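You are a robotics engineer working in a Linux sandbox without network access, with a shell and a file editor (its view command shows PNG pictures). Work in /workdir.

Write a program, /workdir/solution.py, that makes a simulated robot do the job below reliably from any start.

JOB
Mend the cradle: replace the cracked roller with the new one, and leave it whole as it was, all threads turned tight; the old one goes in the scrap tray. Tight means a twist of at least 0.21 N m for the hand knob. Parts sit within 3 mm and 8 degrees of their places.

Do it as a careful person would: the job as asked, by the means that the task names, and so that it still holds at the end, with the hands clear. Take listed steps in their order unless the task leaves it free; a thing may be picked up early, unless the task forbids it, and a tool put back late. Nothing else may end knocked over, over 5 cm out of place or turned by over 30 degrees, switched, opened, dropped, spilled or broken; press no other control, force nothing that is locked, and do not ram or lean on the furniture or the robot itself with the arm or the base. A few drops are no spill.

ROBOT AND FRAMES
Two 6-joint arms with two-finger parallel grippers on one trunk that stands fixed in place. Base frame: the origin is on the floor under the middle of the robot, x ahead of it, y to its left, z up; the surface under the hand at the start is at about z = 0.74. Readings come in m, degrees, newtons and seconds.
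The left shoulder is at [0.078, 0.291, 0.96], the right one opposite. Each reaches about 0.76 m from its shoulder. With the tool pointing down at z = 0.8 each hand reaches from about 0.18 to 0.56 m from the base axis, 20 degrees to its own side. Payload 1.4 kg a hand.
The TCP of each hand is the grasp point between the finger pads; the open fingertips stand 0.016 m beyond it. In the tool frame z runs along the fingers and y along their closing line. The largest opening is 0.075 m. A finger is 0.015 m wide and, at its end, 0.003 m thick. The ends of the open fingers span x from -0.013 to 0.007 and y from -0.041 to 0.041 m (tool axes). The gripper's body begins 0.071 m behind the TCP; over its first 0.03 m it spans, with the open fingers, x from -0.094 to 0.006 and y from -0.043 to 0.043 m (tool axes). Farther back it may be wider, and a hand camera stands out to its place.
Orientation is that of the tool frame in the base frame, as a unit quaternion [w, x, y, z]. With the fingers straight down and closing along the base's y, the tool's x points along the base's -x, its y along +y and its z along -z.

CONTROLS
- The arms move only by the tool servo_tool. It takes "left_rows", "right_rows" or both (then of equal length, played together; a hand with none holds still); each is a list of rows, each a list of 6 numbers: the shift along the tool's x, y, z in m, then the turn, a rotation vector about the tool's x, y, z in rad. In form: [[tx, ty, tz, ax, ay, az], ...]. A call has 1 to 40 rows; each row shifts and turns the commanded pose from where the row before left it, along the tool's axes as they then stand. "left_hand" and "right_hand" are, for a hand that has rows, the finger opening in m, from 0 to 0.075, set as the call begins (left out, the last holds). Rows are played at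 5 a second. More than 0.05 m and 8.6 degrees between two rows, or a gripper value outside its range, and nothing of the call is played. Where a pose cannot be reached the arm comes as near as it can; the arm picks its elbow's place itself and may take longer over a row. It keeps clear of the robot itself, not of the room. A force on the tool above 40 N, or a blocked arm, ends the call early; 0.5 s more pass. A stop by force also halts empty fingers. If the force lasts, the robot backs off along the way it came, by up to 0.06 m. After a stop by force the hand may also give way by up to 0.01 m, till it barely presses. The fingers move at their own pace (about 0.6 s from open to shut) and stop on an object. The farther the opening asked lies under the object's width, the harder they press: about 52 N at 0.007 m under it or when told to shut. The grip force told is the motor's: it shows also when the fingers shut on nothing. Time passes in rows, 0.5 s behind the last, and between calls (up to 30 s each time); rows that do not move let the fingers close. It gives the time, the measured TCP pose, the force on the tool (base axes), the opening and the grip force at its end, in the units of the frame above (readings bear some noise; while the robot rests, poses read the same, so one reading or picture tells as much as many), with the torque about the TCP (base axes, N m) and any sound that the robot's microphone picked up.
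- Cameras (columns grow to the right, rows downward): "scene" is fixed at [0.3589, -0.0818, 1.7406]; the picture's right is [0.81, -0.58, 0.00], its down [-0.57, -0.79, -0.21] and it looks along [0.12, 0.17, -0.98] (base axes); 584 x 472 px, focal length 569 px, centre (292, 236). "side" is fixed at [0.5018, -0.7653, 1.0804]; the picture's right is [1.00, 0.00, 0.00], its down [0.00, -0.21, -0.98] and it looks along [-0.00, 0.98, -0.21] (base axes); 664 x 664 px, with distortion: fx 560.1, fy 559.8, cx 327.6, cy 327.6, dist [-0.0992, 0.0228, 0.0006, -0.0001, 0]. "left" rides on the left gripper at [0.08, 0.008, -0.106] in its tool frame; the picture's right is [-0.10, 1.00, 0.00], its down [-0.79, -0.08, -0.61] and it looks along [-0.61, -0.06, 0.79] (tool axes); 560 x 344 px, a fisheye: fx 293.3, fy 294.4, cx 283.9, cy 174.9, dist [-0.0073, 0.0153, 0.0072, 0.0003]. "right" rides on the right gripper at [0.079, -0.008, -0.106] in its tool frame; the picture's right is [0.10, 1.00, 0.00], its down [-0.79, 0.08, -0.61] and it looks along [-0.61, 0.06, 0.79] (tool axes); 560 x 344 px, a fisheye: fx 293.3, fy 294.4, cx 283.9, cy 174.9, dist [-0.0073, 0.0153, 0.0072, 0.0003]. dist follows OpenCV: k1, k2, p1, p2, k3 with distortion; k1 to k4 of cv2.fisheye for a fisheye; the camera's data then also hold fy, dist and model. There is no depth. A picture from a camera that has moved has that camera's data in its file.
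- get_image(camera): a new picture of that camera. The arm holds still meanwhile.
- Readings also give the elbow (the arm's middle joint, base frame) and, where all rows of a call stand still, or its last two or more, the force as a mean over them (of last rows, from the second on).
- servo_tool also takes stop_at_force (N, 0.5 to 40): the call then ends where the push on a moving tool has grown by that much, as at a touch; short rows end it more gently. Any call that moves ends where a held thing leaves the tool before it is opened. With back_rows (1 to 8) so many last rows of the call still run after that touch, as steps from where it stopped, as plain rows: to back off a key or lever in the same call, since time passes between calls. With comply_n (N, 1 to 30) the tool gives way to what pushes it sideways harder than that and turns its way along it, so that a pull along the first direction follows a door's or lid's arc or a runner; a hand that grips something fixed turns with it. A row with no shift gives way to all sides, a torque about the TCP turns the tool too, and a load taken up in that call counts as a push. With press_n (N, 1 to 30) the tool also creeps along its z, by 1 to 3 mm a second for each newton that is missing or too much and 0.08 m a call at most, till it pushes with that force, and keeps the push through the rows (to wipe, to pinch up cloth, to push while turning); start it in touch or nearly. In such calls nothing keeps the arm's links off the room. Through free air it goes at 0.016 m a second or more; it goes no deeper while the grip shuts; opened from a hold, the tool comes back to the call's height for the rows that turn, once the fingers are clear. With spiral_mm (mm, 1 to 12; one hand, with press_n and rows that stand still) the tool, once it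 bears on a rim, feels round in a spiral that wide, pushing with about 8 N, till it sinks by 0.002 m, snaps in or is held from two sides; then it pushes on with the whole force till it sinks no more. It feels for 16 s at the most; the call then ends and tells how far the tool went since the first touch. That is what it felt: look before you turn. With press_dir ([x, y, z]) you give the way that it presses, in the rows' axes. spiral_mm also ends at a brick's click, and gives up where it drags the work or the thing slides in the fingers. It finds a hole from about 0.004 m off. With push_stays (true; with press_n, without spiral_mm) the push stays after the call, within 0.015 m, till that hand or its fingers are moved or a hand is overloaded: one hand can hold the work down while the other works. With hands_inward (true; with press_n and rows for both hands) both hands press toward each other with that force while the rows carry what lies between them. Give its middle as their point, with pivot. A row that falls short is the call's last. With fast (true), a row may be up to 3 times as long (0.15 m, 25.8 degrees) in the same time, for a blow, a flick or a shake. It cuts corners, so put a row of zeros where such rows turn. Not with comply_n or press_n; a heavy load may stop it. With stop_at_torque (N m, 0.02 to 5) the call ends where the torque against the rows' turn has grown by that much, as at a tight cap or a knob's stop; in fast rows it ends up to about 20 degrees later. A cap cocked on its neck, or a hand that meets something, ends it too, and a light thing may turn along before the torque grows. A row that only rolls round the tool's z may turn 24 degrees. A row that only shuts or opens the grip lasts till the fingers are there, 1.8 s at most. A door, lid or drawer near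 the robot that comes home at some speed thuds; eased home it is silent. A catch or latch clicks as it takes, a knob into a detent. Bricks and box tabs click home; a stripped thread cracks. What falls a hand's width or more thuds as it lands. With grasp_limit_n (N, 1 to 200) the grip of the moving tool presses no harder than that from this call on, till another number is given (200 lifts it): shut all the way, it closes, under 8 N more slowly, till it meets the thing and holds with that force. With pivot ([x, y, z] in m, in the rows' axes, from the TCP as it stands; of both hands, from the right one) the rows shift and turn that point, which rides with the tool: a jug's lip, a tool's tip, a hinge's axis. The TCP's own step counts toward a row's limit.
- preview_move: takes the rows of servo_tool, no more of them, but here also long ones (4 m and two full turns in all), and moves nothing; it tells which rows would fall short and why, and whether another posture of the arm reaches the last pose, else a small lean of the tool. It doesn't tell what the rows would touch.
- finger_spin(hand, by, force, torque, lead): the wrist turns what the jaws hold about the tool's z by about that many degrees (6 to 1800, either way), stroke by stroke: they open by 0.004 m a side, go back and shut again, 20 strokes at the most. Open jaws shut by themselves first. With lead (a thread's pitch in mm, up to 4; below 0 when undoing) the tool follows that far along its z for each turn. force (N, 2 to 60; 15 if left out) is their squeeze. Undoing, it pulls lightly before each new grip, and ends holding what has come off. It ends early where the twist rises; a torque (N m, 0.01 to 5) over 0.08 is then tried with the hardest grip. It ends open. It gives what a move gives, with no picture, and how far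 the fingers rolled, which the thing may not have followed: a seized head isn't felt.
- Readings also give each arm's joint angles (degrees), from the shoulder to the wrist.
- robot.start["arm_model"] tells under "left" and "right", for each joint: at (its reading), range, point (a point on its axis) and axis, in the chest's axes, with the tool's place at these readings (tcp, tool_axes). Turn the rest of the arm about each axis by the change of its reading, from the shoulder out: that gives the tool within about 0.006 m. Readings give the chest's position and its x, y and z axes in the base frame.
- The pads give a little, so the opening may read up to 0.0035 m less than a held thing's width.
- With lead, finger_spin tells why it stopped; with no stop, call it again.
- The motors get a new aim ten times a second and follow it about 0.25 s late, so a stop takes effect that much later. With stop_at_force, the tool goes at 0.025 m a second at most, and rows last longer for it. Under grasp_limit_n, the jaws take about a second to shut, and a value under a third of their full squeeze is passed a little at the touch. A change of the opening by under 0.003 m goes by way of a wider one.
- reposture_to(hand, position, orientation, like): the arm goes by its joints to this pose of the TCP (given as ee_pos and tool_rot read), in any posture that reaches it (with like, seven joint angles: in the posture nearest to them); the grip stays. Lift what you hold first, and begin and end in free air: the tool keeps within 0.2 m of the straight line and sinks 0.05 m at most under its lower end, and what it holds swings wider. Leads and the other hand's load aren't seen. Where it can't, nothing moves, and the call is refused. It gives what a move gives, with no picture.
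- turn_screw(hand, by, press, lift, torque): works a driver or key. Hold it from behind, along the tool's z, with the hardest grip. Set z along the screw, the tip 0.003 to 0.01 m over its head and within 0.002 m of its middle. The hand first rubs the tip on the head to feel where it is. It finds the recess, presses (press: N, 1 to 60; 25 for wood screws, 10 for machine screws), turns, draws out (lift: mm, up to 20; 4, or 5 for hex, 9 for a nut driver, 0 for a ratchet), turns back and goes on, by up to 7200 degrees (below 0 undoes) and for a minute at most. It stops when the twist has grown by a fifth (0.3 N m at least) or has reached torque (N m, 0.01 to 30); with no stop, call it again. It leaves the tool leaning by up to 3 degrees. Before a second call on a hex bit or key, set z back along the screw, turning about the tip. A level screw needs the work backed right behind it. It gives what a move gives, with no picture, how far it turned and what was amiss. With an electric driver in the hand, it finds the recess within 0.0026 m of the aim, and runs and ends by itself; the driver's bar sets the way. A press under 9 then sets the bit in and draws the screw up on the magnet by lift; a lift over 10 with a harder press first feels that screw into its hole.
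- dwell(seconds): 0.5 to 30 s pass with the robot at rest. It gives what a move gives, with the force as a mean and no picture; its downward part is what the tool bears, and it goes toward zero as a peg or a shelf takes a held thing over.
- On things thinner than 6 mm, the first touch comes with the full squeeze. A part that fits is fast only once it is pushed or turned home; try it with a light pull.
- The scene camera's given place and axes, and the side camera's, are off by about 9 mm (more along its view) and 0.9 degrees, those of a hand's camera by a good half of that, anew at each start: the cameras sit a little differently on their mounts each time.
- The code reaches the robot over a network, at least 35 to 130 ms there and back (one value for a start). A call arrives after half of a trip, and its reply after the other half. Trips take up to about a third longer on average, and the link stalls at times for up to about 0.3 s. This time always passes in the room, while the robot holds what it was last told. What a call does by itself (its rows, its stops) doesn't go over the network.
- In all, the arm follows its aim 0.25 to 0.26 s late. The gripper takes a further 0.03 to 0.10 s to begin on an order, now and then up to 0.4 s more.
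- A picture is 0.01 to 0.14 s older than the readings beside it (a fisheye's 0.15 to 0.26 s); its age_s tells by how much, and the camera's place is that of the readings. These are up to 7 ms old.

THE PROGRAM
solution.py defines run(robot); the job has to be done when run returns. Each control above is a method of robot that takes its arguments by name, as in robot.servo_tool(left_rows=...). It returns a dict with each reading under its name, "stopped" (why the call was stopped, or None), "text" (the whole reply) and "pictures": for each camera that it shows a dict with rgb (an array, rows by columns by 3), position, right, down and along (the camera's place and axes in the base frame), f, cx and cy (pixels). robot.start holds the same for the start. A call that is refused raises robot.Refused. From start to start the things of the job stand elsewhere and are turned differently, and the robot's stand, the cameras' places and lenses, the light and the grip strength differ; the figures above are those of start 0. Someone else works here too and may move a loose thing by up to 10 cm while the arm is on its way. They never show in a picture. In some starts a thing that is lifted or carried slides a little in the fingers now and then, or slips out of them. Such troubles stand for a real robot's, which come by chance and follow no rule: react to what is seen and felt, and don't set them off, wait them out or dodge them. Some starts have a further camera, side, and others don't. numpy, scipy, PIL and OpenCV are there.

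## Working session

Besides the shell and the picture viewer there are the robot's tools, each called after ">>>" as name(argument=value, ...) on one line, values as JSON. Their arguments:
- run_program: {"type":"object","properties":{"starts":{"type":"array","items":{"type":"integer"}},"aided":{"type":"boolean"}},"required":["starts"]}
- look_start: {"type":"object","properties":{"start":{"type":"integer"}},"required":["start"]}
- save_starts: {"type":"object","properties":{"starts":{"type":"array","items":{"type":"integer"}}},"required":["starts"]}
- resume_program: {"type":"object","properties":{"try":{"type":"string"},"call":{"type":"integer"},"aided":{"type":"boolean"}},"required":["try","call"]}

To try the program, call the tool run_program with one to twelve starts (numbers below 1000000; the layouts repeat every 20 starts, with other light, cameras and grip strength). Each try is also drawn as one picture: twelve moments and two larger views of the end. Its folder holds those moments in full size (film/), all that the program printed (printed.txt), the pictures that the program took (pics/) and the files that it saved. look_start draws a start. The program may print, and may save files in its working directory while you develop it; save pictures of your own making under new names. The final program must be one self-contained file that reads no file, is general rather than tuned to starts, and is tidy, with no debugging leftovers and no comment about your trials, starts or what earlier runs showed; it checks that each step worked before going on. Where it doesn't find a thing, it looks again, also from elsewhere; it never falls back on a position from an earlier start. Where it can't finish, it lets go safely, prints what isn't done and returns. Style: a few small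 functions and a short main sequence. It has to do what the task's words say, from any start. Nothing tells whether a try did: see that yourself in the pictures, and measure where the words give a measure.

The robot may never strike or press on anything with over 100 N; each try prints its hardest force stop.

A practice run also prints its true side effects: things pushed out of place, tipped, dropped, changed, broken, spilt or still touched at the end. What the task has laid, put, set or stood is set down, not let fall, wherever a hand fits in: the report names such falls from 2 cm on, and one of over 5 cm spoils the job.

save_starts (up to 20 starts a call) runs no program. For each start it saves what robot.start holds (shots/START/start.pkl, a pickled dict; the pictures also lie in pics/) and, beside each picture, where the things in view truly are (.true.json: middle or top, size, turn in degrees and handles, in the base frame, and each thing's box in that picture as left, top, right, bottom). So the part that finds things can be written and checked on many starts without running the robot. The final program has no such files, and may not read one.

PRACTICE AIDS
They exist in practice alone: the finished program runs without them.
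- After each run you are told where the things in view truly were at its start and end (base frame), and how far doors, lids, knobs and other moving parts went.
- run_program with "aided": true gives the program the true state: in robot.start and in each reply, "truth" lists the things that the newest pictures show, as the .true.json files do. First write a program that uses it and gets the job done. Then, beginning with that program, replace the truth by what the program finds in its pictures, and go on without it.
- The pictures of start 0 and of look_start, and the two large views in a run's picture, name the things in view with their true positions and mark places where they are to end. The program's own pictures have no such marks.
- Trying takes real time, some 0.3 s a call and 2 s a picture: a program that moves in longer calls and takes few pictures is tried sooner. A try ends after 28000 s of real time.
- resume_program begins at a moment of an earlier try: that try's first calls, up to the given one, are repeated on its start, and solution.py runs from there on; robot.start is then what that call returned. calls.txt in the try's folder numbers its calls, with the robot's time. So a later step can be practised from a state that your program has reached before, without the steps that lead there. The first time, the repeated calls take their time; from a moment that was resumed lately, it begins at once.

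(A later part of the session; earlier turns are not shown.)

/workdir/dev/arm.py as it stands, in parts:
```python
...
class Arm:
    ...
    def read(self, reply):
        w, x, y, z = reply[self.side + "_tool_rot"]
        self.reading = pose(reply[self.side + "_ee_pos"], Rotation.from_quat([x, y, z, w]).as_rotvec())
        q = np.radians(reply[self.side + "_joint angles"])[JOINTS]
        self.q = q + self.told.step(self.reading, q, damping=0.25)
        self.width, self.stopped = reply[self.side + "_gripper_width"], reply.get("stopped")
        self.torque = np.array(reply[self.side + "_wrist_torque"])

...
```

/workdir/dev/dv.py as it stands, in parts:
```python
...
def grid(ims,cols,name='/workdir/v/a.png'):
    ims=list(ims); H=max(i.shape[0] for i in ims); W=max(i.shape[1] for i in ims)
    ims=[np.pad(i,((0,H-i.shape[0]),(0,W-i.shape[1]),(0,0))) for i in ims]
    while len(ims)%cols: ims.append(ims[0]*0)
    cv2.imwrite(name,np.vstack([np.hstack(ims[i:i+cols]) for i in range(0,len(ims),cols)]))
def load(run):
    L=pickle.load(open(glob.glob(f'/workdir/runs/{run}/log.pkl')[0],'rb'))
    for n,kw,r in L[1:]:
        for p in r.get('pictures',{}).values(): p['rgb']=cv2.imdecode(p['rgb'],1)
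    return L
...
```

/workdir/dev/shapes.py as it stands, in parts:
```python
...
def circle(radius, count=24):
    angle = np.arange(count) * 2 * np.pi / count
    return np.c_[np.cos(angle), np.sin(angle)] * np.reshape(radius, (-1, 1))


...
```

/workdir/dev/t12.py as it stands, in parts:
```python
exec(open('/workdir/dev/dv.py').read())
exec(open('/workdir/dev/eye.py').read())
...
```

```bash
cd /workdir/runs; grep -v -E "land|sink|travel" 012_start10/notes.txt | cut -c1-150 | sed 's/  */ /g' | awk '!/stroke 0/ || NR%5==0'
```

```text
[0 0s] STEP get_ready
[3 10s] find cradle 0.84 0.99 | truth-me [-11. 6.] yaw -0 foot 0.740 tilt 0
[3 10s] find scrap tray 0.68 0.97 
[3 10s] find new roller 0.76 1.00 | truth-me [-12. 11.] yaw -0 foot 0.744 tilt 0
[11 32s] cal 0.92 [-13.14 -30.86 19.26 -5.11 -2.27 -2.13]
[11 32s] cal 0.92 [ 0.72 -2.92 5.36 -0.81 -0.23 -0.17]
[11 32s] cal 0.90 [-1.64 4.52 -5.17 0.81 0.13 0.1 ]
[11 32s] cal 0.97 [-3.27 4.89 -6.83 0.52 0.95 -0.02]
[11 32s] calib left 4 7.9 [-0.62 -4.05 5.97 -7.12 -0.91 -2.75] [26.82 5.46 -0.71]
[22 58s] cal 0.92 [-4.42 4.94 -0.63 -1.05 -1.4 2.44]
[22 58s] cal 0.95 [-1.12 0.75 -0.84 0.54 0.3 -0.03]
[22 58s] cal 0.95 [ 0.57 0.58 -0.69 0.33 -0.14 -0.02]
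[22 58s] cal 0.93 [ 2.86 -3.16 0.59 0. -0.42 0.1 ]
[22 58s] cal 0.73 [ 0.31 -0.02 -0.19 -0.25 -0.24 -0.07]
[22 58s] calib right 5 1.8 [ 0.92 0.32 -0.76 -0.95 0.86 -1.63] [16.05 -5.26 1.75]
[22 58s] plan put the keeper frame aside 2.6
[22 58s] STEP lay_new_roller_ready
[22 58s] direct 1.4
[22 58s] STEP unscrew
[22 58s] plan turn the hand knob 0.0
[22 58s] strokes right 0 -125.0 55.0
[24 64s] look cradle 0.86 365 [-4.83 0.32 -0.02 -0.03 0.49 -0.07]
[26 67s] look cradle 0.83 349 [ 0.6 -0.54 -0.06 -0.1 -0.03 0.11]
[33 87s] stroke 0.0294 [ 0.38 0.76 -0.99 0.22 -0.73 -3.08] true [ 0.7 -0.8 1. ] yaw -6 tilt 0
[48 134s] stroke 0.0287 [ 0.89 0.72 -0.84 -0.25 -0.33 -2.57] true [ 0.7 -0.8 4. ] yaw -10 tilt 0
[61 173s] pull 0.2
[66 185s] pull 0.5
[71 197s] pull 7.5
[73 198s] hand hand knob 0.53 22 [ 0.43 0.1 -0.01 0.03 0.13 -0.05]
[73 198s] plan put the hand knob aside 0.8
[82 213s] laid hand knob dz 0.7 | truth-me [-5. 4.] yaw 21 foot 0.740 tilt 0
[82 213s] STEP unscrew
[82 213s] plan turn the hand knob 0.0
[82 213s] strokes right 0 -75.0 105.0
[84 218s] look cradle 0.99 336 [ 4.86 1.63 -0.04 0.24 -0.5 -0.06]
[86 221s] look cradle 0.98 319 [-1.23 -1.17 0.49 -0.2 0.23 0.09]
[96 251s] stroke 0.0288 [ 0.03 0.04 0. 0.27 -0.66 -2.88] true [ 0.4 -0.1 2. ] yaw -6 tilt 0
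[111 299s] stroke 0.0288 [-0.04 0.59 -0.52 0.46 -0.61 -2.33] true [ 0.4 -0.1 5. ] yaw -5 tilt 0
[121 329s] pull 0.1
[125 340s] stroke 0.0286 [-0.34 1.48 -0.07 -0.34 -0.8 -1.54] true [-0.6 -0.2 7. ] yaw -5 tilt 0
[126 341s] pull -0.0
[131 353s] pull 8.1
[133 355s] hand hand knob 0.50 22 [-0.41 0.07 -1.04 -0.03 -0.76 -0.04]
[133 355s] plan put the hand knob aside 0.8
[141 369s] laid hand knob dz 1.8 | truth-me [-10. 6.] yaw -24 foot 0.740 tilt 0
[141 369s] STEP lift_frame_off
[141 369s] plan put the keeper frame aside 2.6
[141 369s] take keeper frame right [ 1. -74. 30.5] tool z [-0. -0. -1.] | truth-me [-10. 6.] yaw -0 foot 0.792 tilt 0
[143 374s] look cradle 0.97 336 [-2.66 0.16 0.37 0.24 0.36 -0.25]
[145 377s] look cradle 0.96 326 [ 0.17 0.36 0.08 0.15 -0.03 0.05]
[147 380s] width 0.0079 | truth-me [-8. 6.] yaw -0 foot 0.792 tilt 0
[149 382s] hand keeper frame 0.69 214 [ 1.39 -0.38 -1.62 0.76 -2.56 0.07]
[149 382s] lifted | truth-me [-8. 6.] yaw 0 foot 0.815 tilt 1
[149 382s] plan put the keeper frame aside 2.7
[156 398s] laid keeper frame dz 5.1 | truth-me [-7. 10.] yaw -0 foot 0.740 tilt 0
[156 398s] STEP scrap_old_roller
[156 398s] plan carry the cracked roller to its place 0.9
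[156 398s] take cracked roller right [-0. 1. 6.] tool z [-0.01 0.01 -1. ] | truth-me [-8. 6.] yaw -0 foot 0.752 tilt 15
[158 407s] look cradle 0.95 527 [ 1.47 -0.32 -0.12 -0.82 -0.37 -0.21]
[161 412s] look cradle 0.94 495 [-0.9 -0.12 0.12 -0.07 0.11 0.21]
[163 415s] width 0.0322 | truth-me [-9. 6.] yaw -0 foot 0.752 tilt 15
[165 418s] hand cracked roller 0.92 49 [ 1.92 0.2 -0.61 -0.04 0.3 0.21]
[165 418s] lifted | truth-me [-8. 6.] yaw 0 foot 0.780 tilt 15
[165 418s] plan put the cracked roller there 0.2
[167 422s] hand cracked roller 0.08 51 [ 0.06 -0.01 0.09 0. -0.04 -0.01]
[167 422s] look scrap tray 0.98 98 [ 1.7 -0.95 3.61 0.19 0.18 0.12]
[175 433s] laid cracked roller dz 2.1 | truth-me [-12. 6.] yaw 0 foot 0.739 tilt 11
[175 433s] STEP put_back
[175 433s] plan carry the new roller to its place 1.5
[175 433s] take new roller right [-0. 1. 6.] tool z [-0. -0. -1.] | truth-me [-12. 11.] yaw -0 foot 0.744 tilt 0
[177 440s] look new roller 0.98 86 [-6.81 2.38 6.86 -0.07 -0. 0.24]
[181 447s] look new roller 0.98 89 [-1.32 1.07 0.22 0.07 0. -0.21]
[183 451s] width 0.0319 | truth-me [-4. 7.] yaw -0 foot 0.744 tilt 0
[185 453s] hand new roller 0.94 50 [ 0.66 -0.03 -0.63 0.01 -0.3 -0.01]
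[185 453s] lifted | truth-me [-5. 6.] yaw -0 foot 0.768 tilt 1
[185 453s] plan put the new roller there 0.8
[187 458s] hand new roller 0.94 50 [ 0.22 0.01 -0.57 -0. -0.18 -0.03]
[187 458s] look cradle 0.84 419 [-0.43 -0.06 -0.23 0.21 0.12 0.13]
[190 462s] hand new roller 0.28 47 [-1.17 0.2 -2.03 -0.03 2.66 0.11]
[190 462s] look cradle 0.86 412 [-0.01 0.21 0.29 -0.03 -0.01 -0.08]
[193 468s] above [ 0.79 -0.17 16.88 0.03 -0.14 0.14] true [ 0.1 -1. 15.5] yaw 0 tilt 10
[195 470s] down 11.5 true [-0. 0. 10.5] yaw 0 tilt 9
[197 476s] wiggled 9.1 true [-0.9 -1.1 6.5] yaw 0 tilt 6
[198 476s] hand new roller 0.71 51 [ 0.45 -0.36 -1.51 0.04 3.24 0.19]
[198 476s] look cradle 0.88 414 [ 0.28 0.03 0.09 -0. -0.04 -0.03]
[198 476s] seen 10.4
[201 480s] hand new roller 0.70 47 [-1.12 -0.12 1.91 0.02 1.44 0.18]
[201 480s] look cradle 0.88 438 [ 0.31 -0.27 0.04 0. -0.02 -0.07]
[202 482s] above [-0.92 0.1 17.11 0.06 0.26 -0.03] true [-0. 0. 12.5] yaw 1 tilt 4
[206 486s] down 3.7 true [-0. 0. -0.5] yaw 0 tilt 2
[207 486s] hand new roller 0.50 48 [ 1.75 -0.03 1.54 -0.02 -1.97 -0.19]
[207 486s] look cradle 0.88 420 [-0.24 0.18 -1.04 -0.01 0.19 0.18]
[207 486s] seen 3.2
[210 489s] put [-0. 0. -0.5] yaw 0 tilt 3
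[210 489s] STEP put_back
[210 489s] plan carry the keeper frame to its place 0.1
[210 489s] take keeper frame right [ 1. -74. 30.5] tool z [ 0. 0. -1.] | truth-me [-7. 10.] yaw -0 foot 0.740 tilt 0
[212 494s] look keeper frame 0.90 259 [ 4.83 1.41 2.87 -0.64 -0.42 0.28]
[216 501s] look keeper frame 0.79 242 [-2.46 -0.29 -0.57 0.32 0.35 -0.2 ]
[218 504s] width 0.0075 | truth-me [-8. 9.] yaw -1 foot 0.740 tilt 0
[220 507s] hand keeper frame 0.78 215 [ 3.31 -0.74 0.56 0.51 0.95 0.37]
[220 507s] lifted | truth-me [-7. 11.] yaw 0 foot 0.744 tilt 4
[220 507s] plan put the keeper frame there 0.0
[222 513s] hand keeper frame 0.66 215 [-2.14 0.17 -1.08 -0.02 -0.86 -0.36]
[222 513s] look cradle 0.90 459 [ 0.74 -0.07 1.12 0.56 -0.06 -0.23]
[225 517s] hand keeper frame 0.60 215 [ 0.73 -0.56 0.53 0.07 0.18 -0.44]
[225 517s] look cradle 0.76 344 [-0.73 0.31 -0.27 -0.09 0.1 0.28]
[227 522s] above [ 0.45 -0.3 24.53 0.01 -0.17 -0.15] true [ 0.2 -2. 19. ] yaw 0 tilt 0
[231 526s] down 6.9 true [ 0.1 -1. 1. ] yaw 0 tilt 1
[233 532s] wiggled 6.7 true [ 0.1 -1. 0. ] yaw 0 tilt 0
[234 532s] hand keeper frame 0.54 216 [-0.4 -0.19 0.03 -0.45 1.06 0.1 ]
[234 532s] look cradle 0.88 281 [-2.77 -0.16 -0.96 -0.06 -0.39 0.4 ]
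[234 532s] seen 7.0
[237 536s] hand keeper frame 0.62 213 [ 0.9 0.33 -0.13 -0. -0.16 -0.27]
[237 536s] look cradle 0.93 297 [ 1.81 0.53 1.97 0.13 0.04 -0.31]
[240 542s] above [ 0.17 0.24 23.84 -0.04 0.04 0.24] true [-0. 0. 19.] yaw 0 tilt 1
[245 547s] down 5.6 true [ 1.1 -0.9 1. ] yaw 0 tilt 1
[247 553s] wiggled 6.0 true [ 0.1 -1. 1. ] yaw 0 tilt 1
[248 553s] hand keeper frame 0.56 215 [-0.67 -0.39 -0.3 -0.3 0.5 0.2 ]
[248 553s] look cradle 0.80 299 [-1.9 -0.33 -1.24 -0.21 -0.06 0.12]
[248 553s] seen 7.2
[251 557s] hand keeper frame 0.71 213 [ 1.56 0.43 -0.49 0.02 -0.28 -0.28]
[251 557s] look cradle 0.91 339 [ 1.46 0.33 -0.38 0.38 0.02 -0.11]
[257 569s] above [-0.1 -1.32 25.48 -0.17 -0.01 -0.12] true [-3.1 0.7 19. ] yaw 0 tilt 0
[258 570s] down 24.0 true [-2.1 0.8 19. ] yaw 0 tilt 1
[260 576s] wiggled 22.5 true [-1. -0.1 17. ] yaw -1 tilt 1
[261 576s] hand keeper frame 0.68 214 [ 1.06 -0.06 -0.87 0.66 -1.36 0.11]
[261 576s] look cradle 0.78 368 [-0.74 0.76 0.25 0.06 0.28 0.03]
[261 576s] seen 24.0
[264 580s] hand keeper frame 0.72 213 [ 0.8 0.17 0.09 -0.23 -0.4 -0.27]
[264 580s] look cradle 0.94 368 [ 1.6 0.23 1.01 0.29 -0.34 -0.04]
[265 582s] above [ 0.01 -0.36 24.8 -0.17 0.19 -0.25] true [-2. -0.2 19. ] yaw -1 tilt 0
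[266 583s] down 23.3 true [-2. -0.2 19. ] yaw -1 tilt 1
[268 589s] wiggled 23.9 true [-2. -0.2 19. ] yaw -1 tilt 1
[269 589s] hand keeper frame 0.70 214 [-0.11 -0.21 -0.49 0.58 -0.85 0.2 ]
[269 589s] look cradle 0.78 398 [-1.45 -1.32 -1.98 -0.62 -0.27 0.35]
[269 589s] seen 27.0
[272 592s] hand keeper frame 0.62 213 [ 0.29 0.09 0.32 -0.17 -1. -0.1 ]
[272 592s] look cradle 0.81 367 [ 2.13 0.97 1.55 0.69 0.34 -0.57]
[278 604s] above [-0.98 0.5 24.8 0.28 0.13 0.1 ] true [-2.1 0.8 19. ] yaw 0 tilt 1
[279 605s] down 23.1 true [-2. -0.2 19. ] yaw 0 tilt 2
[281 612s] wiggled 10.2 true [-1. -0.1 3. ] yaw 0 tilt 1
[282 612s] hand keeper frame 0.62 213 [-1.43 -0.22 0.89 -0.45 -2.14 0.11]
[282 612s] look cradle 0.92 309 [-0.89 -0.26 -0.38 -0.52 0.12 0.23]
[282 612s] seen 8.9
[286 618s] hand keeper frame 0.63 212 [-0.78 -0.04 0.31 -0.24 0.16 0.01]
[286 618s] look cradle 0.81 335 [ 0.16 -0.1 0.36 0.13 -0.09 -0.09]
[291 628s] above [ 0.4 0.22 22.82 0.15 -0.06 -0.09] true [ 0.1 -1. 17. ] yaw 0 tilt 0
[295 632s] down 7.0 true [-0.9 -1.1 2. ] yaw 0 tilt 1
[297 638s] wiggled 7.1 true [-0.9 -1.1 1. ] yaw 0 tilt 1
[298 638s] hand keeper frame 0.53 213 [-0.28 -0.35 0.22 -0.08 0.05 0.4 ]
[298 638s] look cradle 0.80 308 [-1.96 -0.44 -0.8 -0.35 -0.15 0.23]
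[298 638s] seen 7.6
[299 640s] TROUBLE the keeper frame does not go into its place
[299 640s] STEP put_back
[300 642s] plan put the keeper frame aside 2.7
[308 658s] laid keeper frame dz 6.4 | truth-me [-7. 10.] yaw -1 foot 0.740 tilt 0
[310 664s] find cradle 0.85 0.92 | truth-me [-10. 6.] yaw -0 foot 0.740 tilt 0
[310 664s] find scrap tray 0.46 0.97 
[310 664s] find keeper frame 0.30 0.81 | truth-me [-15. 9.] yaw 0 foot 0.740 tilt 0
[310 664s] find cracked roller 0.87 0.42 | truth-me [-19. -0.] yaw 1 foot 0.739 tilt 11
[310 664s] find hand knob 0.88 0.90 | truth-me [-10. 8.] yaw -69 foot 0.740 tilt 0
[310 664s] find hand knob 0.89 0.90 | truth-me [-11. 5.] yaw 66 foot 0.740 tilt 0
[310 664s] plan carry the keeper frame to its place 0.3
[310 664s] take keeper frame right [ 1. -74. 30.5] tool z [-0. -0. -1.] | truth-me [-15. 9.] yaw 0 foot 0.740 tilt 0
[312 671s] look keeper frame 0.92 241 [-5.03 -1.55 7.88 -0.03 -0.42 1.05]
[314 674s] look keeper frame 0.27 247 [-7.9 1.5 4.97 -0.06 0.22 -0.36]
[314 674s] TROUBLE the keeper frame is not where it was
[314 674s] STEP put_back
[317 682s] find cradle 0.85 0.91 | truth-me [-10. 6.] yaw -0 foot 0.740 tilt 0
[317 682s] find scrap tray 0.45 0.97 
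[317 682s] find keeper frame 0.25 0.77 | truth-me [-14. 15.] yaw -1 foot 0.740 tilt 0
[317 682s] find cracked roller 0.87 0.43 | truth-me [-18. -0.] yaw 1 foot 0.739 tilt 11
[317 682s] find hand knob 0.83 0.90 | truth-me [-10. 8.] yaw 21 foot 0.740 tilt 0
[317 682s] find hand knob 0.86 0.90 | truth-me [-11. 5.] yaw -23 foot 0.740 tilt 0
[317 682s] plan carry the keeper frame to its place 1.3
[317 682s] take keeper frame right [ -3.17 -74. 29.91] tool z [-0.07 -0.27 -0.96] | truth-me [-14. 15.] yaw -1 foot 0.740 tilt 0
[319 688s] look keeper frame 0.89 295 [-7.63 1.57 2.82 0.07 -0.31 -1.01]
[322 693s] look keeper frame 0.97 291 [-1.47 2.64 -0.17 -0.26 0.37 -0.29]
[325 698s] width 0.0075 | truth-me [-4. 10.] yaw 0 foot 0.740 tilt 0
[327 701s] hand keeper frame 0.94 231 [-0.01 0.93 0.12 0.13 0.14 -0.13]
[327 701s] lifted | truth-me [-5. 9.] yaw 0 foot 0.747 tilt 3
[327 701s] plan put the keeper frame there 0.5
[329 708s] hand keeper frame 0.71 239 [-0.12 -0.23 4.83 -0.89 0.59 -0.73]
[329 708s] look cradle 0.84 337 [ 1.75 0.62 -0.16 -0.21 -0.38 0.29]
[332 712s] hand keeper frame 0.72 238 [ 0.58 0.18 3.32 -1.59 -0.11 0.56]
[332 712s] look cradle 0.79 360 [-1.43 0.6 0.68 0.16 0.08 -0.34]
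[335 719s] above [ 0.1 0.6 24.13 -0.05 -0.05 0.12] true [ 2.1 -0.8 22. ] yaw 0 tilt 3
[341 725s] down 0.9 true [-0. 0. 0.] yaw 0 tilt 0
[342 725s] hand keeper frame 0.69 239 [ 0.18 -0.15 0.71 -0.51 -0.75 -0.15]
[342 725s] look cradle 0.75 213 [-0.33 -0.73 -0.07 0.03 0.26 0.17]
[342 725s] seen 0.9
[345 729s] put [-0. 0. 0.] yaw 0 tilt 0
[345 729s] STEP screw_on
[345 729s] plan turn the hand knob 0.0
[345 729s] strokes right 0 -75.0 105.0
[345 729s] plan reach the hand knob 0.1
[345 729s] take hand knob right [ 0.87 0.5 21.5 ] tool z [-0. -0. -1.] | truth-me [-11. 5.] yaw -23 foot 0.740 tilt 0
[347 733s] look hand knob 0.82 34 [ 2.63 0.86 0.32 0. -0. 0. ]
[349 736s] look hand knob 0.82 34 [-1.15 -0.38 0.35 -0. 0. 0. ]
[351 740s] width 0.0305 | truth-me [-12. 5.] yaw -23 foot 0.740 tilt 0
[353 742s] hand hand knob 0.55 22 [ 1.39 0.18 0.15 -0.06 0.09 0.05]
[353 742s] lifted | truth-me [-10. 5.] yaw -23 foot 0.771 tilt 0
[355 747s] hand hand knob 0.55 22 [ 0.31 -0.01 -0.35 0.01 -0.3 0.06]
[355 747s] look cradle 0.97 187 [ 1.65 0.82 0.44 0.02 0.12 -0.14]
[357 749s] hand hand knob 0.53 22 [ 0.03 -0. -0.04 0.02 0.03 0.06]
[357 749s] look cradle 0.96 191 [-0.9 -0.26 0.28 0.1 -0.02 -0.34]
[358 751s] above [-0.49 -0.55 18.19 0.15 0.06 -0.06] true [-0.6 -0.2 18. ] yaw -34 tilt 0
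[361 754s] down 7.0 true [-0.6 -0.2 7. ] yaw -34 tilt 0
[362 754s] hand hand knob 0.55 23 [ 0.21 -0.06 -0.27 0.03 -0.29 0.06]
[362 754s] look cradle 0.95 195 [-0.3 0.24 -0.26 -0.15 -0.02 0.22]
[362 754s] seen 7.7
[363 756s] STOP stopped in row 5 (right hand): the torque grew by the amount asked; the commanded pose is now the measured one
[363 756s] stroke 6 0.0304 [ 0.09 -0.73 -0.04] true [-0.6 -0.2 7. ] yaw -41 tilt 0 | truth-me [-10. 5.] yaw -0 foot 0.740 tilt 0
[367 763s] STOP stopped in row 5 (right hand): the torque grew by the amount asked; the commanded pose is now the measured one
[367 763s] stroke 6 0.0294 [ 0.03 -0.73 -0.09] true [-0.6 -0.2 7. ] yaw -47 tilt 0 | truth-me [-10. 5.] yaw -0 foot 0.740 tilt 0
[370 767s] STEP screw_on
[370 767s] plan turn the hand knob 0.0
[370 767s] strokes right 0 -120.0 60.0
[370 767s] plan reach the hand knob 0.1
[370 767s] take hand knob right [-1. 0. 21.5] tool z [-0. -0. -1.] | truth-me [-10. 8.] yaw 21 foot 0.740 tilt 0
[372 775s] look hand knob 0.78 33 [-3.77 1.54 0.14 0. -0. 0. ]
[377 783s] look hand knob 0.82 34 [-1.67 1.98 0.31 -0. 0. 0. ]
[381 791s] width 0.0289 | truth-me [-0. 4.] yaw 24 foot 0.740 tilt 1
[383 793s] hand hand knob 0.57 23 [-0.36 0.08 -0.93 0.01 -0.45 -0.06]
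[383 793s] lifted | truth-me [-7. 5.] yaw 22 foot 0.769 tilt 1
[385 800s] hand hand knob 0.55 23 [ 0.07 -0.02 -0.01 0.08 -0.05 -0.05]
[385 800s] look cradle 0.86 130 [ 0.33 -1.31 -0.86 0.22 -0.34 -0.12]
[389 807s] hand hand knob 0.55 23 [-0.02 0.07 -0.1 -0.02 0.1 -0.01]
[389 807s] look cradle 0.83 103 [-2.67 -0.07 0.7 -0.13 0.21 -0.52]
[394 817s] above [ 0.13 -0.06 18.03 0.18 0.02 1.24] true [-0.4 0.1 18. ] yaw -2 tilt 1
[396 819s] down 12.1 true [-0.5 1.1 13. ] yaw -1 tilt 1
[398 826s] wiggled 8.9 true [-0.3 -0.9 9. ] yaw 0 tilt 1
[399 826s] hand hand knob 0.55 23 [ 0.17 0.03 -0.29 0.03 0.03 -0.01]
[399 826s] look cradle 0.83 89 [-0.64 0.03 0.06 0. 0.06 0.1 ]
[399 826s] seen 9.1
[400 833s] stroke 179 0.0288 [ 0.2 -0.11 0.04] true [-0.3 -0.9 7. ] yaw 1 tilt 0 | truth-me [-7. 6.] yaw 0 foot 0.740 tilt 0
[403 847s] stroke 179 0.0293 [ 0.11 -0.03 0.09] true [-0.4 0.1 7. ] yaw 5 tilt 0 | truth-me [-6. 6.] yaw 0 foot 0.740 tilt 0
[406 859s] stroke 178 0.0295 [-0.18 -0.37 0.07] true [-0.4 0.1 6. ] yaw 8 tilt 0 | truth-me [-6. 6.] yaw 0 foot 0.740 tilt 0
[409 870s] STOP stopped in row 16 (right hand): the torque grew by the amount asked; the commanded pose is now the measured one
[409 870s] stroke 84 0.0304 [ 0.21 -0.1 -0.07] true [-0.4 0.1 6. ] yaw -74 tilt 0 | truth-me [-6. 6.] yaw 0 foot 0.740 tilt 0
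[414 884s] STOP stopped in row 18 (right hand): the torque grew by the amount asked; the commanded pose is now the measured one
[414 884s] stroke 96 0.029 [-0.22 0.48 -0.04] true [-0.3 -0.9 5. ] yaw 37 tilt 0 | truth-me [-7. 6.] yaw 0 foot 0.740 tilt 0
[417 896s] stroke 179 0.029 [-0.13 0.1 0.06] true [-0.3 -0.9 5. ] yaw 42 tilt 0 | truth-me [-7. 6.] yaw 0 foot 0.740 tilt 0
[420 909s] stroke 179 0.0288 [0.01 0.02 0.09] true [-0.3 -0.9 4. ] yaw 47 tilt 0 | truth-me [-7. 6.] yaw 0 foot 0.740 tilt 0
[423 921s] STOP stopped in row 20 (right hand): the torque grew by the amount asked; the commanded pose is now the measured one
[423 921s] stroke 110 0.0298 [-0.22 0.5 -0.06] true [-0.3 -0.9 4. ] yaw -58 tilt 0 | truth-me [-7. 6.] yaw 0 foot 0.740 tilt 0
[426 933s] stroke 178 0.0302 [0.02 0.24 0.05] true [-0.3 -0.9 3. ] yaw -55 tilt 0 | truth-me [-7. 6.] yaw 0 foot 0.740 tilt 0
[429 946s] STOP stopped in row 24 (right hand): the torque grew by the amount asked; the commanded pose is now the measured one
[429 946s] stroke 145 0.0288 [-0.05 0.03 -0.02] true [-0.3 -0.9 3. ] yaw -14 tilt 0 | truth-me [-7. 6.] yaw 0 foot 0.740 tilt 0
[432 960s] stroke 179 0.0297 [-0.08 0.28 0.04] true [-0.3 -0.9 2. ] yaw -11 tilt 0 | truth-me [-7. 6.] yaw 0 foot 0.740 tilt 0
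[435 974s] stroke 178 0.0294 [-0.25 -0.09 0.04] true [-0.3 -0.9 2. ] yaw -6 tilt 0 | truth-me [-7. 6.] yaw 0 foot 0.740 tilt 0
[439 996s] stroke 179 0.0287 [-0.27 0.12 0.06] true [-0.3 -0.9 1. ] yaw -3 tilt 0 | truth-me [-7. 6.] yaw 0 foot 0.740 tilt 0
[442 1011s] STOP stopped in row 31 (right hand): the torque grew by the amount asked; the commanded pose is now the measured one
[442 1011s] stroke 85 0.029 [-0.33 0.36 0.03] true [-0.3 -0.9 1. ] yaw -86 tilt 0 | truth-me [-7. 6.] yaw 0 foot 0.740 tilt 0
[446 1032s] stroke 179 0.0295 [-0.03 0.06 0.06] true [-0.3 -0.9 0. ] yaw -88 tilt 0 | truth-me [-7. 6.] yaw 0 foot 0.740 tilt 0
[449 1043s] STOP stopped in row 20 (right hand): the torque grew by the amount asked; the commanded pose is now the measured one
[449 1043s] stroke 45 0.0292 [-0.04 0.08 -0.09] true [-0.3 -0.9 0. ] yaw 46 tilt 0 | truth-me [-7. 6.] yaw 0 foot 0.740 tilt 0
[452 1049s] STOP stopped in row 5 (right hand): the torque grew by the amount asked; the commanded pose is now the measured one
[452 1049s] stroke 1 0.029 [ 0.07 -0.03 -0.04] true [-0.3 -0.9 0. ] yaw 46 tilt 0 | truth-me [-7. 6.] yaw 0 foot 0.740 tilt 0
```

```bash
cd /workdir/dev; cat > ov.py <<'E'
# overlay the logged fits: python ov.py run call call ...
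exec(open('/workdir/dev/dv.py').read())
run=sys.argv[1]; L=pickle.load(open(f'/workdir/runs/{run}/log.pkl','rb')); F=pickle.load(open(f'/workdir/runs/{run}/fits.pkl','rb')); ims=[]
sc=1.5 if len(sys.argv)<=8 else 1
for n in map(int,sys.argv[2:]):
    p=list(L[n][2]['pictures'].values())[0]; im=cv2.resize(cv2.imdecode(p['rgb'],1)[...,::-1],None,fx=sc,fy=sc,interpolation=cv2.INTER_CUBIC)
    for k,(m,uv) in enumerate([f for f in F if f[0]==n]):
        for u in uv: cv2.circle(im,tuple(((u+.5)*sc*16-8).astype(int)),14,[(0,0,255),(255,255,0)][k%2],-1,cv2.LINE_AA,4)
    ims.append(cv2.putText(im,str(n),(5,15),0,.6,(0,0,255),2))
grid(ims,2 if sc>1 else 3)
E
python ov.py 012_start10 190 149 216 220 225 314
```

```text
(no output)
```

View /workdir/v/a.png

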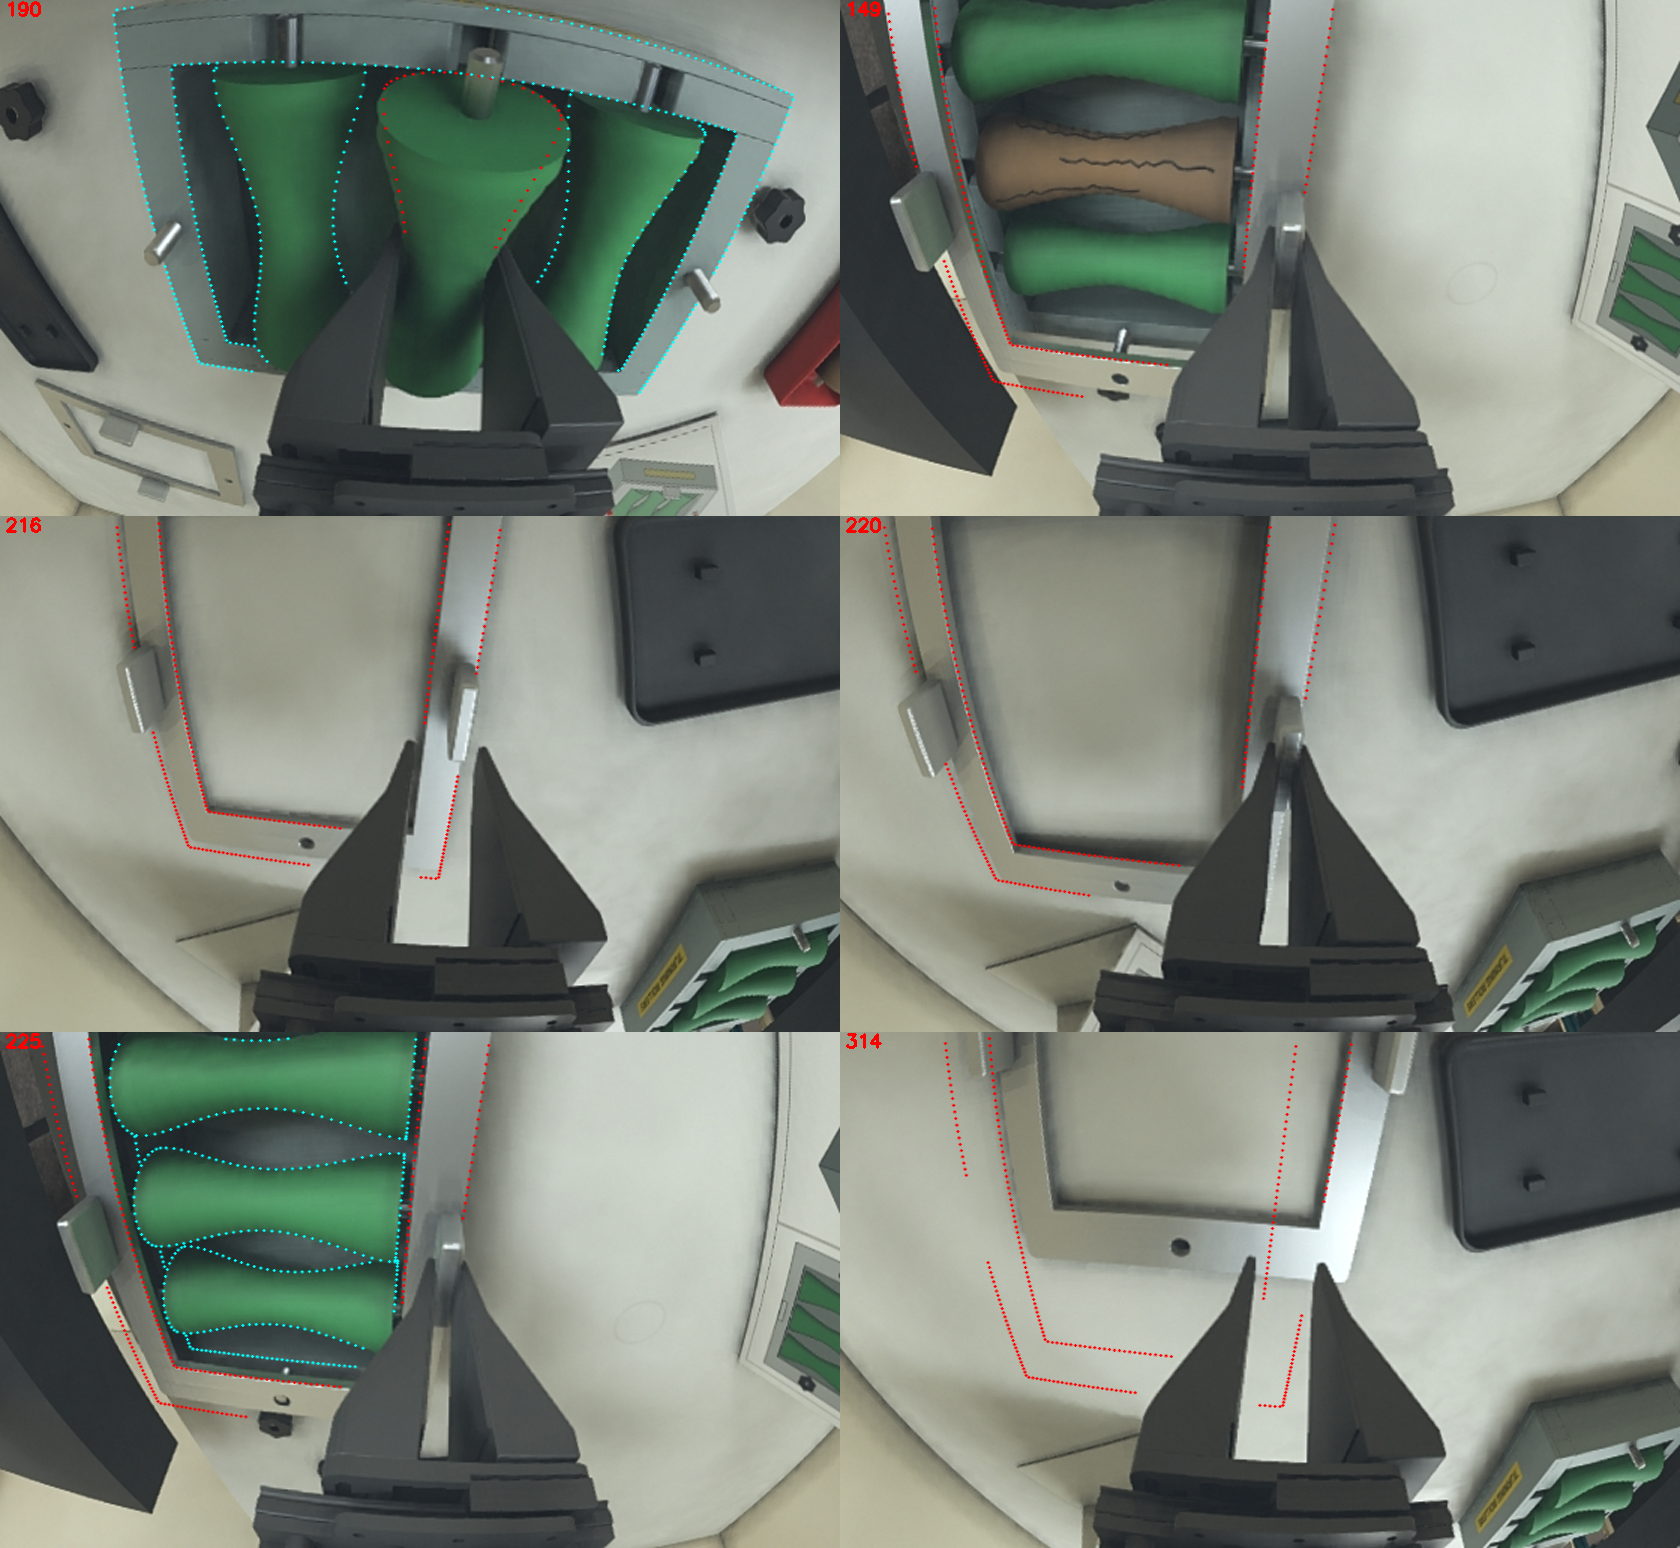

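```bash
cd /workdir/runs; for r in 6 16 4; do echo "== $r"; grep -E "calib|STEP|TROUBLE|above|down |wiggled|seen|laid|put \[|find keeper" 012_start$r/notes.txt | cut -c1-120 | sed 's/  */ /g' | awk '/TROUBLE/{t++} t<2' | grep -v -E "wiggled|seen" | head -48; done
```

```text
== 6
[0 0s] STEP get_ready
[16 53s] calib left 6 5.1 [ 0.63 -1.91 0.88 -0.04 -1.29 2.68] [5.09 7.4 5.31]
[30 94s] calib right 6 1.6 [ 1.15 0.43 -0.97 -0.73 1.26 -1.22] [17.13 10.89 2.34]
[30 94s] STEP lay_new_roller_ready
[30 94s] STEP unscrew
[30 94s] TROUBLE no hand can turn the hand knob
[30 94s] STEP unscrew
[92 259s] laid hand knob dz 1.5 | truth-me [-7. -8.] yaw 21 foot 0.740 tilt 0
[92 259s] STEP unscrew
[145 399s] laid hand knob dz 4.2 | truth-me [-13. -8.] yaw 8 foot 0.740 tilt 0
[145 399s] STEP lift_frame_off
[160 431s] laid keeper frame dz 7.1 | truth-me [-11. -13.] yaw -0 foot 0.740 tilt 0
[160 431s] STEP scrap_old_roller
[177 465s] laid cracked roller dz 1.1 | truth-me [-12. -8.] yaw -0 foot 0.739 tilt 11
[177 465s] STEP put_back
[198 505s] above [-0.48 0.48 22.45 -0.09 0.05 0.01] true [ 1.3 0.6 17.5] yaw -1 tilt 14
[199 506s] down 21.9 true [ 1.3 0.6 17.5] yaw -1 tilt 14
[205 516s] put [-0.3 -1. -0.5] yaw 0 tilt 15
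[205 516s] STEP put_back
[227 564s] above [ 5. 1.25 23.84 0.17 -1.16 -0.01] true [ 5.4 -2.8 23. ] yaw 0 tilt 2
[229 566s] down 19.1 true [ 6. -0.9 19. ] yaw 0 tilt 1
[244 596s] above [ 5.24 -0.62 22.91 0.1 -1.15 0.04] true [ 4.8 -4.7 22. ] yaw 0 tilt 2
[247 599s] down 16.7 true [ 5.1 -3.8 19. ] yaw 0 tilt 0
[256 616s] above [-0.28 0.36 24.78 0.35 0.01 -0.08] true [ 9.5 0.1 22. ] yaw 0 tilt 2
[258 618s] down 20.6 true [10.1 2. 19. ] yaw 0 tilt 0
[270 641s] above [ 3.41 0.93 24.41 0.15 -0.37 0.15] true [ 7.6 -2.5 21. ] yaw 0 tilt 3
[272 643s] down 19.3 true [ 8.2 -0.6 19. ] yaw 0 tilt 1
[284 665s] above [ 0.82 -0.26 23.96 -0.12 -0.1 0.22] true [ 4.7 1.6 19. ] yaw 2 tilt 2
[285 666s] down 22.2 true [ 4.4 0.7 19. ] yaw 2 tilt 1
[297 689s] above [ 3.46 0.57 23.08 0.2 -0.62 -0.02] true [ 8.6 -2.8 23. ] yaw 0 tilt 2
[299 691s] down 17.7 true [ 8.9 -1.8 19. ] yaw 0 tilt 0
== 16
[0 0s] STEP get_ready
[15 32s] calib right 6 2.6 [ 0.6 0.6 -1.56 2.35 1.56 2.33] [-5.6 4.74 4.66]
[15 32s] STEP lay_new_roller_ready
[15 32s] STEP unscrew
[74 184s] laid hand knob dz 1.7 | truth-me [ 6. -3.] yaw -25 foot 0.740 tilt 0
[74 184s] STEP unscrew
[135 336s] laid hand knob dz -0.3 | truth-me [ 4. -6.] yaw -71 foot 0.740 tilt 0
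[135 336s] STEP lift_frame_off
[150 362s] laid keeper frame dz 6.6 | truth-me [ 2. -6.] yaw 1 foot 0.740 tilt 0
[150 362s] STEP scrap_old_roller
[167 391s] laid cracked roller dz 4.4 | truth-me [6. 2.] yaw 0 foot 0.734 tilt 34
[167 391s] STEP put_back
[186 427s] above [-1.23 -0.51 16.44 0.01 0.17 -0.12] true [-0.6 -0.8 7.5] yaw 0 tilt 1
[188 429s] down 8.7 true [-0.6 -0.8 -0.5] yaw -1 tilt 1
[196 443s] above [-0.02 0.65 17.47 -0. 0.24 0. ] true [0.6 0.8 5.5] yaw 0 tilt 2
[198 445s] down 11.4 true [ 0.2 -1.4 -0.5] yaw -1 tilt 1
[205 457s] above [ 0.16 -0.67 17.24 -0.1 0.08 -0.14] true [0.6 0.8 4.5] yaw -1 tilt 1
[207 459s] down 12.2 true [ 0.6 0.8 -0.5] yaw -1 tilt 1
[215 472s] above [ 0.26 -0.38 17.8 -0.06 0.23 -0.05] true [0.6 0.8 5.5] yaw -1 tilt 2
[217 474s] down 11.7 true [ 0. 0. -0.5] yaw -1 tilt 1
[224 486s] above [ 0.59 -0.26 18.08 -0.18 -0.18 -0.06] true [0.6 0.8 5.5] yaw -1 tilt 1
[226 488s] down 11.7 true [ 0.8 -0.6 -0.5] yaw -1 tilt 1
[238 509s] above [ 0.49 -1.58 17.28 -0.1 -0.18 -0.1 ] true [0.6 0.8 2.5] yaw -1 tilt 2
[240 511s] down 13.9 true [ 0.6 0.8 -0.5] yaw -1 tilt 1
[244 519s] TROUBLE the new roller does not go into its place
[244 519s] STEP put_back
[252 533s] laid new roller dz 14.7 | truth-me [7. 1.] yaw 0 foot 0.735 tilt 11
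[254 538s] find keeper frame 0.37 0.92 | truth-me [-2. -7.] yaw 0 foot 0.740 tilt 0
[269 564s] above [-0.41 0.03 15.99 -0.04 0.01 -0.07] true [ 0. 0. 12.5] yaw 0 tilt 12
[272 567s] down 3.3 true [ 0.2 -1.4 0.5] yaw 0 tilt 13
[280 579s] above [ 0.64 -0.47 17.86 -0.08 -0.32 -0.12] true [ 1.1 -2. 14.5] yaw 0 tilt 12
[283 582s] down 4.0 true [0. 0. 1.5] yaw 0 tilt 13
[289 589s] above [ 0.45 0.66 17.63 -0.23 -0.01 0.35] true [ 2.2 -0.3 14.5] yaw 0 tilt 12
[292 592s] down 4.4 true [ 0.8 -0.6 1.5] yaw 0 tilt 13
[300 606s] above [-0.48 -0.47 16.93 -0.02 -0.14 0.14] true [ 0.2 -1.4 14.5] yaw 0 tilt 12
[303 609s] down 3.5 true [ 0.2 -1.4 0.5] yaw 0 tilt 13
[308 615s] above [ 0.88 0.04 17.66 0.1 -0.2 -0.04] true [ 1.6 -1.1 14.5] yaw 0 tilt 12
[311 618s] down 4.1 true [ 0.8 -0.6 1.5] yaw -1 tilt 13
[317 627s] put [ 0.8 -0.6 -0.5] yaw -1 tilt 15
[317 627s] STEP put_back
== 4
[0 0s] STEP get_ready
[15 33s] calib left 6 2.5 [ 0.87 0.82 -1.56 3.26 0.01 -2.6 ] [-18.11 -0.04 2.09]
[28 65s] calib right 6 3.9 [-0.26 -1.62 1.57 1.61 -1.11 1.35] [-17.92 1.76 5.23]
[28 65s] STEP lay_new_roller_ready
[28 65s] STEP unscrew
[110 288s] laid hand knob dz 5.6 | truth-me [ 5. -1.] yaw 43 foot 0.740 tilt 0
[110 288s] STEP unscrew
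[169 438s] laid hand knob dz 2.9 | truth-me [10. 1.] yaw 65 foot 0.740 tilt 0
[169 438s] STEP lift_frame_off
[183 468s] laid keeper frame dz 3.9 | truth-me [16. -4.] yaw -1 foot 0.740 tilt 0
[183 468s] STEP scrap_old_roller
[199 503s] laid cracked roller dz 4.5 | truth-me [26. -8.] yaw -0 foot 0.734 tilt 54
[199 503s] STEP put_back
[222 557s] above [-1.75 -0.69 14.85 -0.26 0.18 0.03] true [0.3 1.4 8.5] yaw 1 tilt 48
[225 560s] down 5.5 true [-0. 0. -0.5] yaw 0 tilt 48
[231 569s] put [-0.5 0.8 -0.5] yaw 0 tilt 45
[231 569s] STEP put_back
[248 609s] above [-0.2 -0.84 24.24 -0.04 0.01 -0.1 ] true [-0.3 2.2 24. ] yaw 0 tilt 0
[253 614s] down 1.2 true [-1.1 1.7 2. ] yaw 0 tilt 1
[257 617s] put [-1.1 1.7 0. ] yaw 0 tilt 0
[257 617s] STEP screw_on
[274 650s] above [ 0.54 -0.2 18.85 -0.06 -0.15 0.14] true [-0.5 1.6 18. ] yaw -41 tilt 1
[276 652s] down 13.7 true [ 0.4 2.1 13. ] yaw -41 tilt 1
[283 664s] above [ 0.07 0.28 16.75 0.07 0.17 0.16] true [-0.5 1.6 17. ] yaw -41 tilt 1
[286 667s] down 7.5 true [0.1 0.7 7. ] yaw -41 tilt 0
[345 898s] STEP screw_on
[365 935s] above [ 2.41 -1.15 20.68 -0.35 -0.83 -0.1 ] true [-1.2 1. 21. ] yaw 87 tilt 1
[368 938s] down 7.3 true [-0.1 -0.7 7. ] yaw 87 tilt 0
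```

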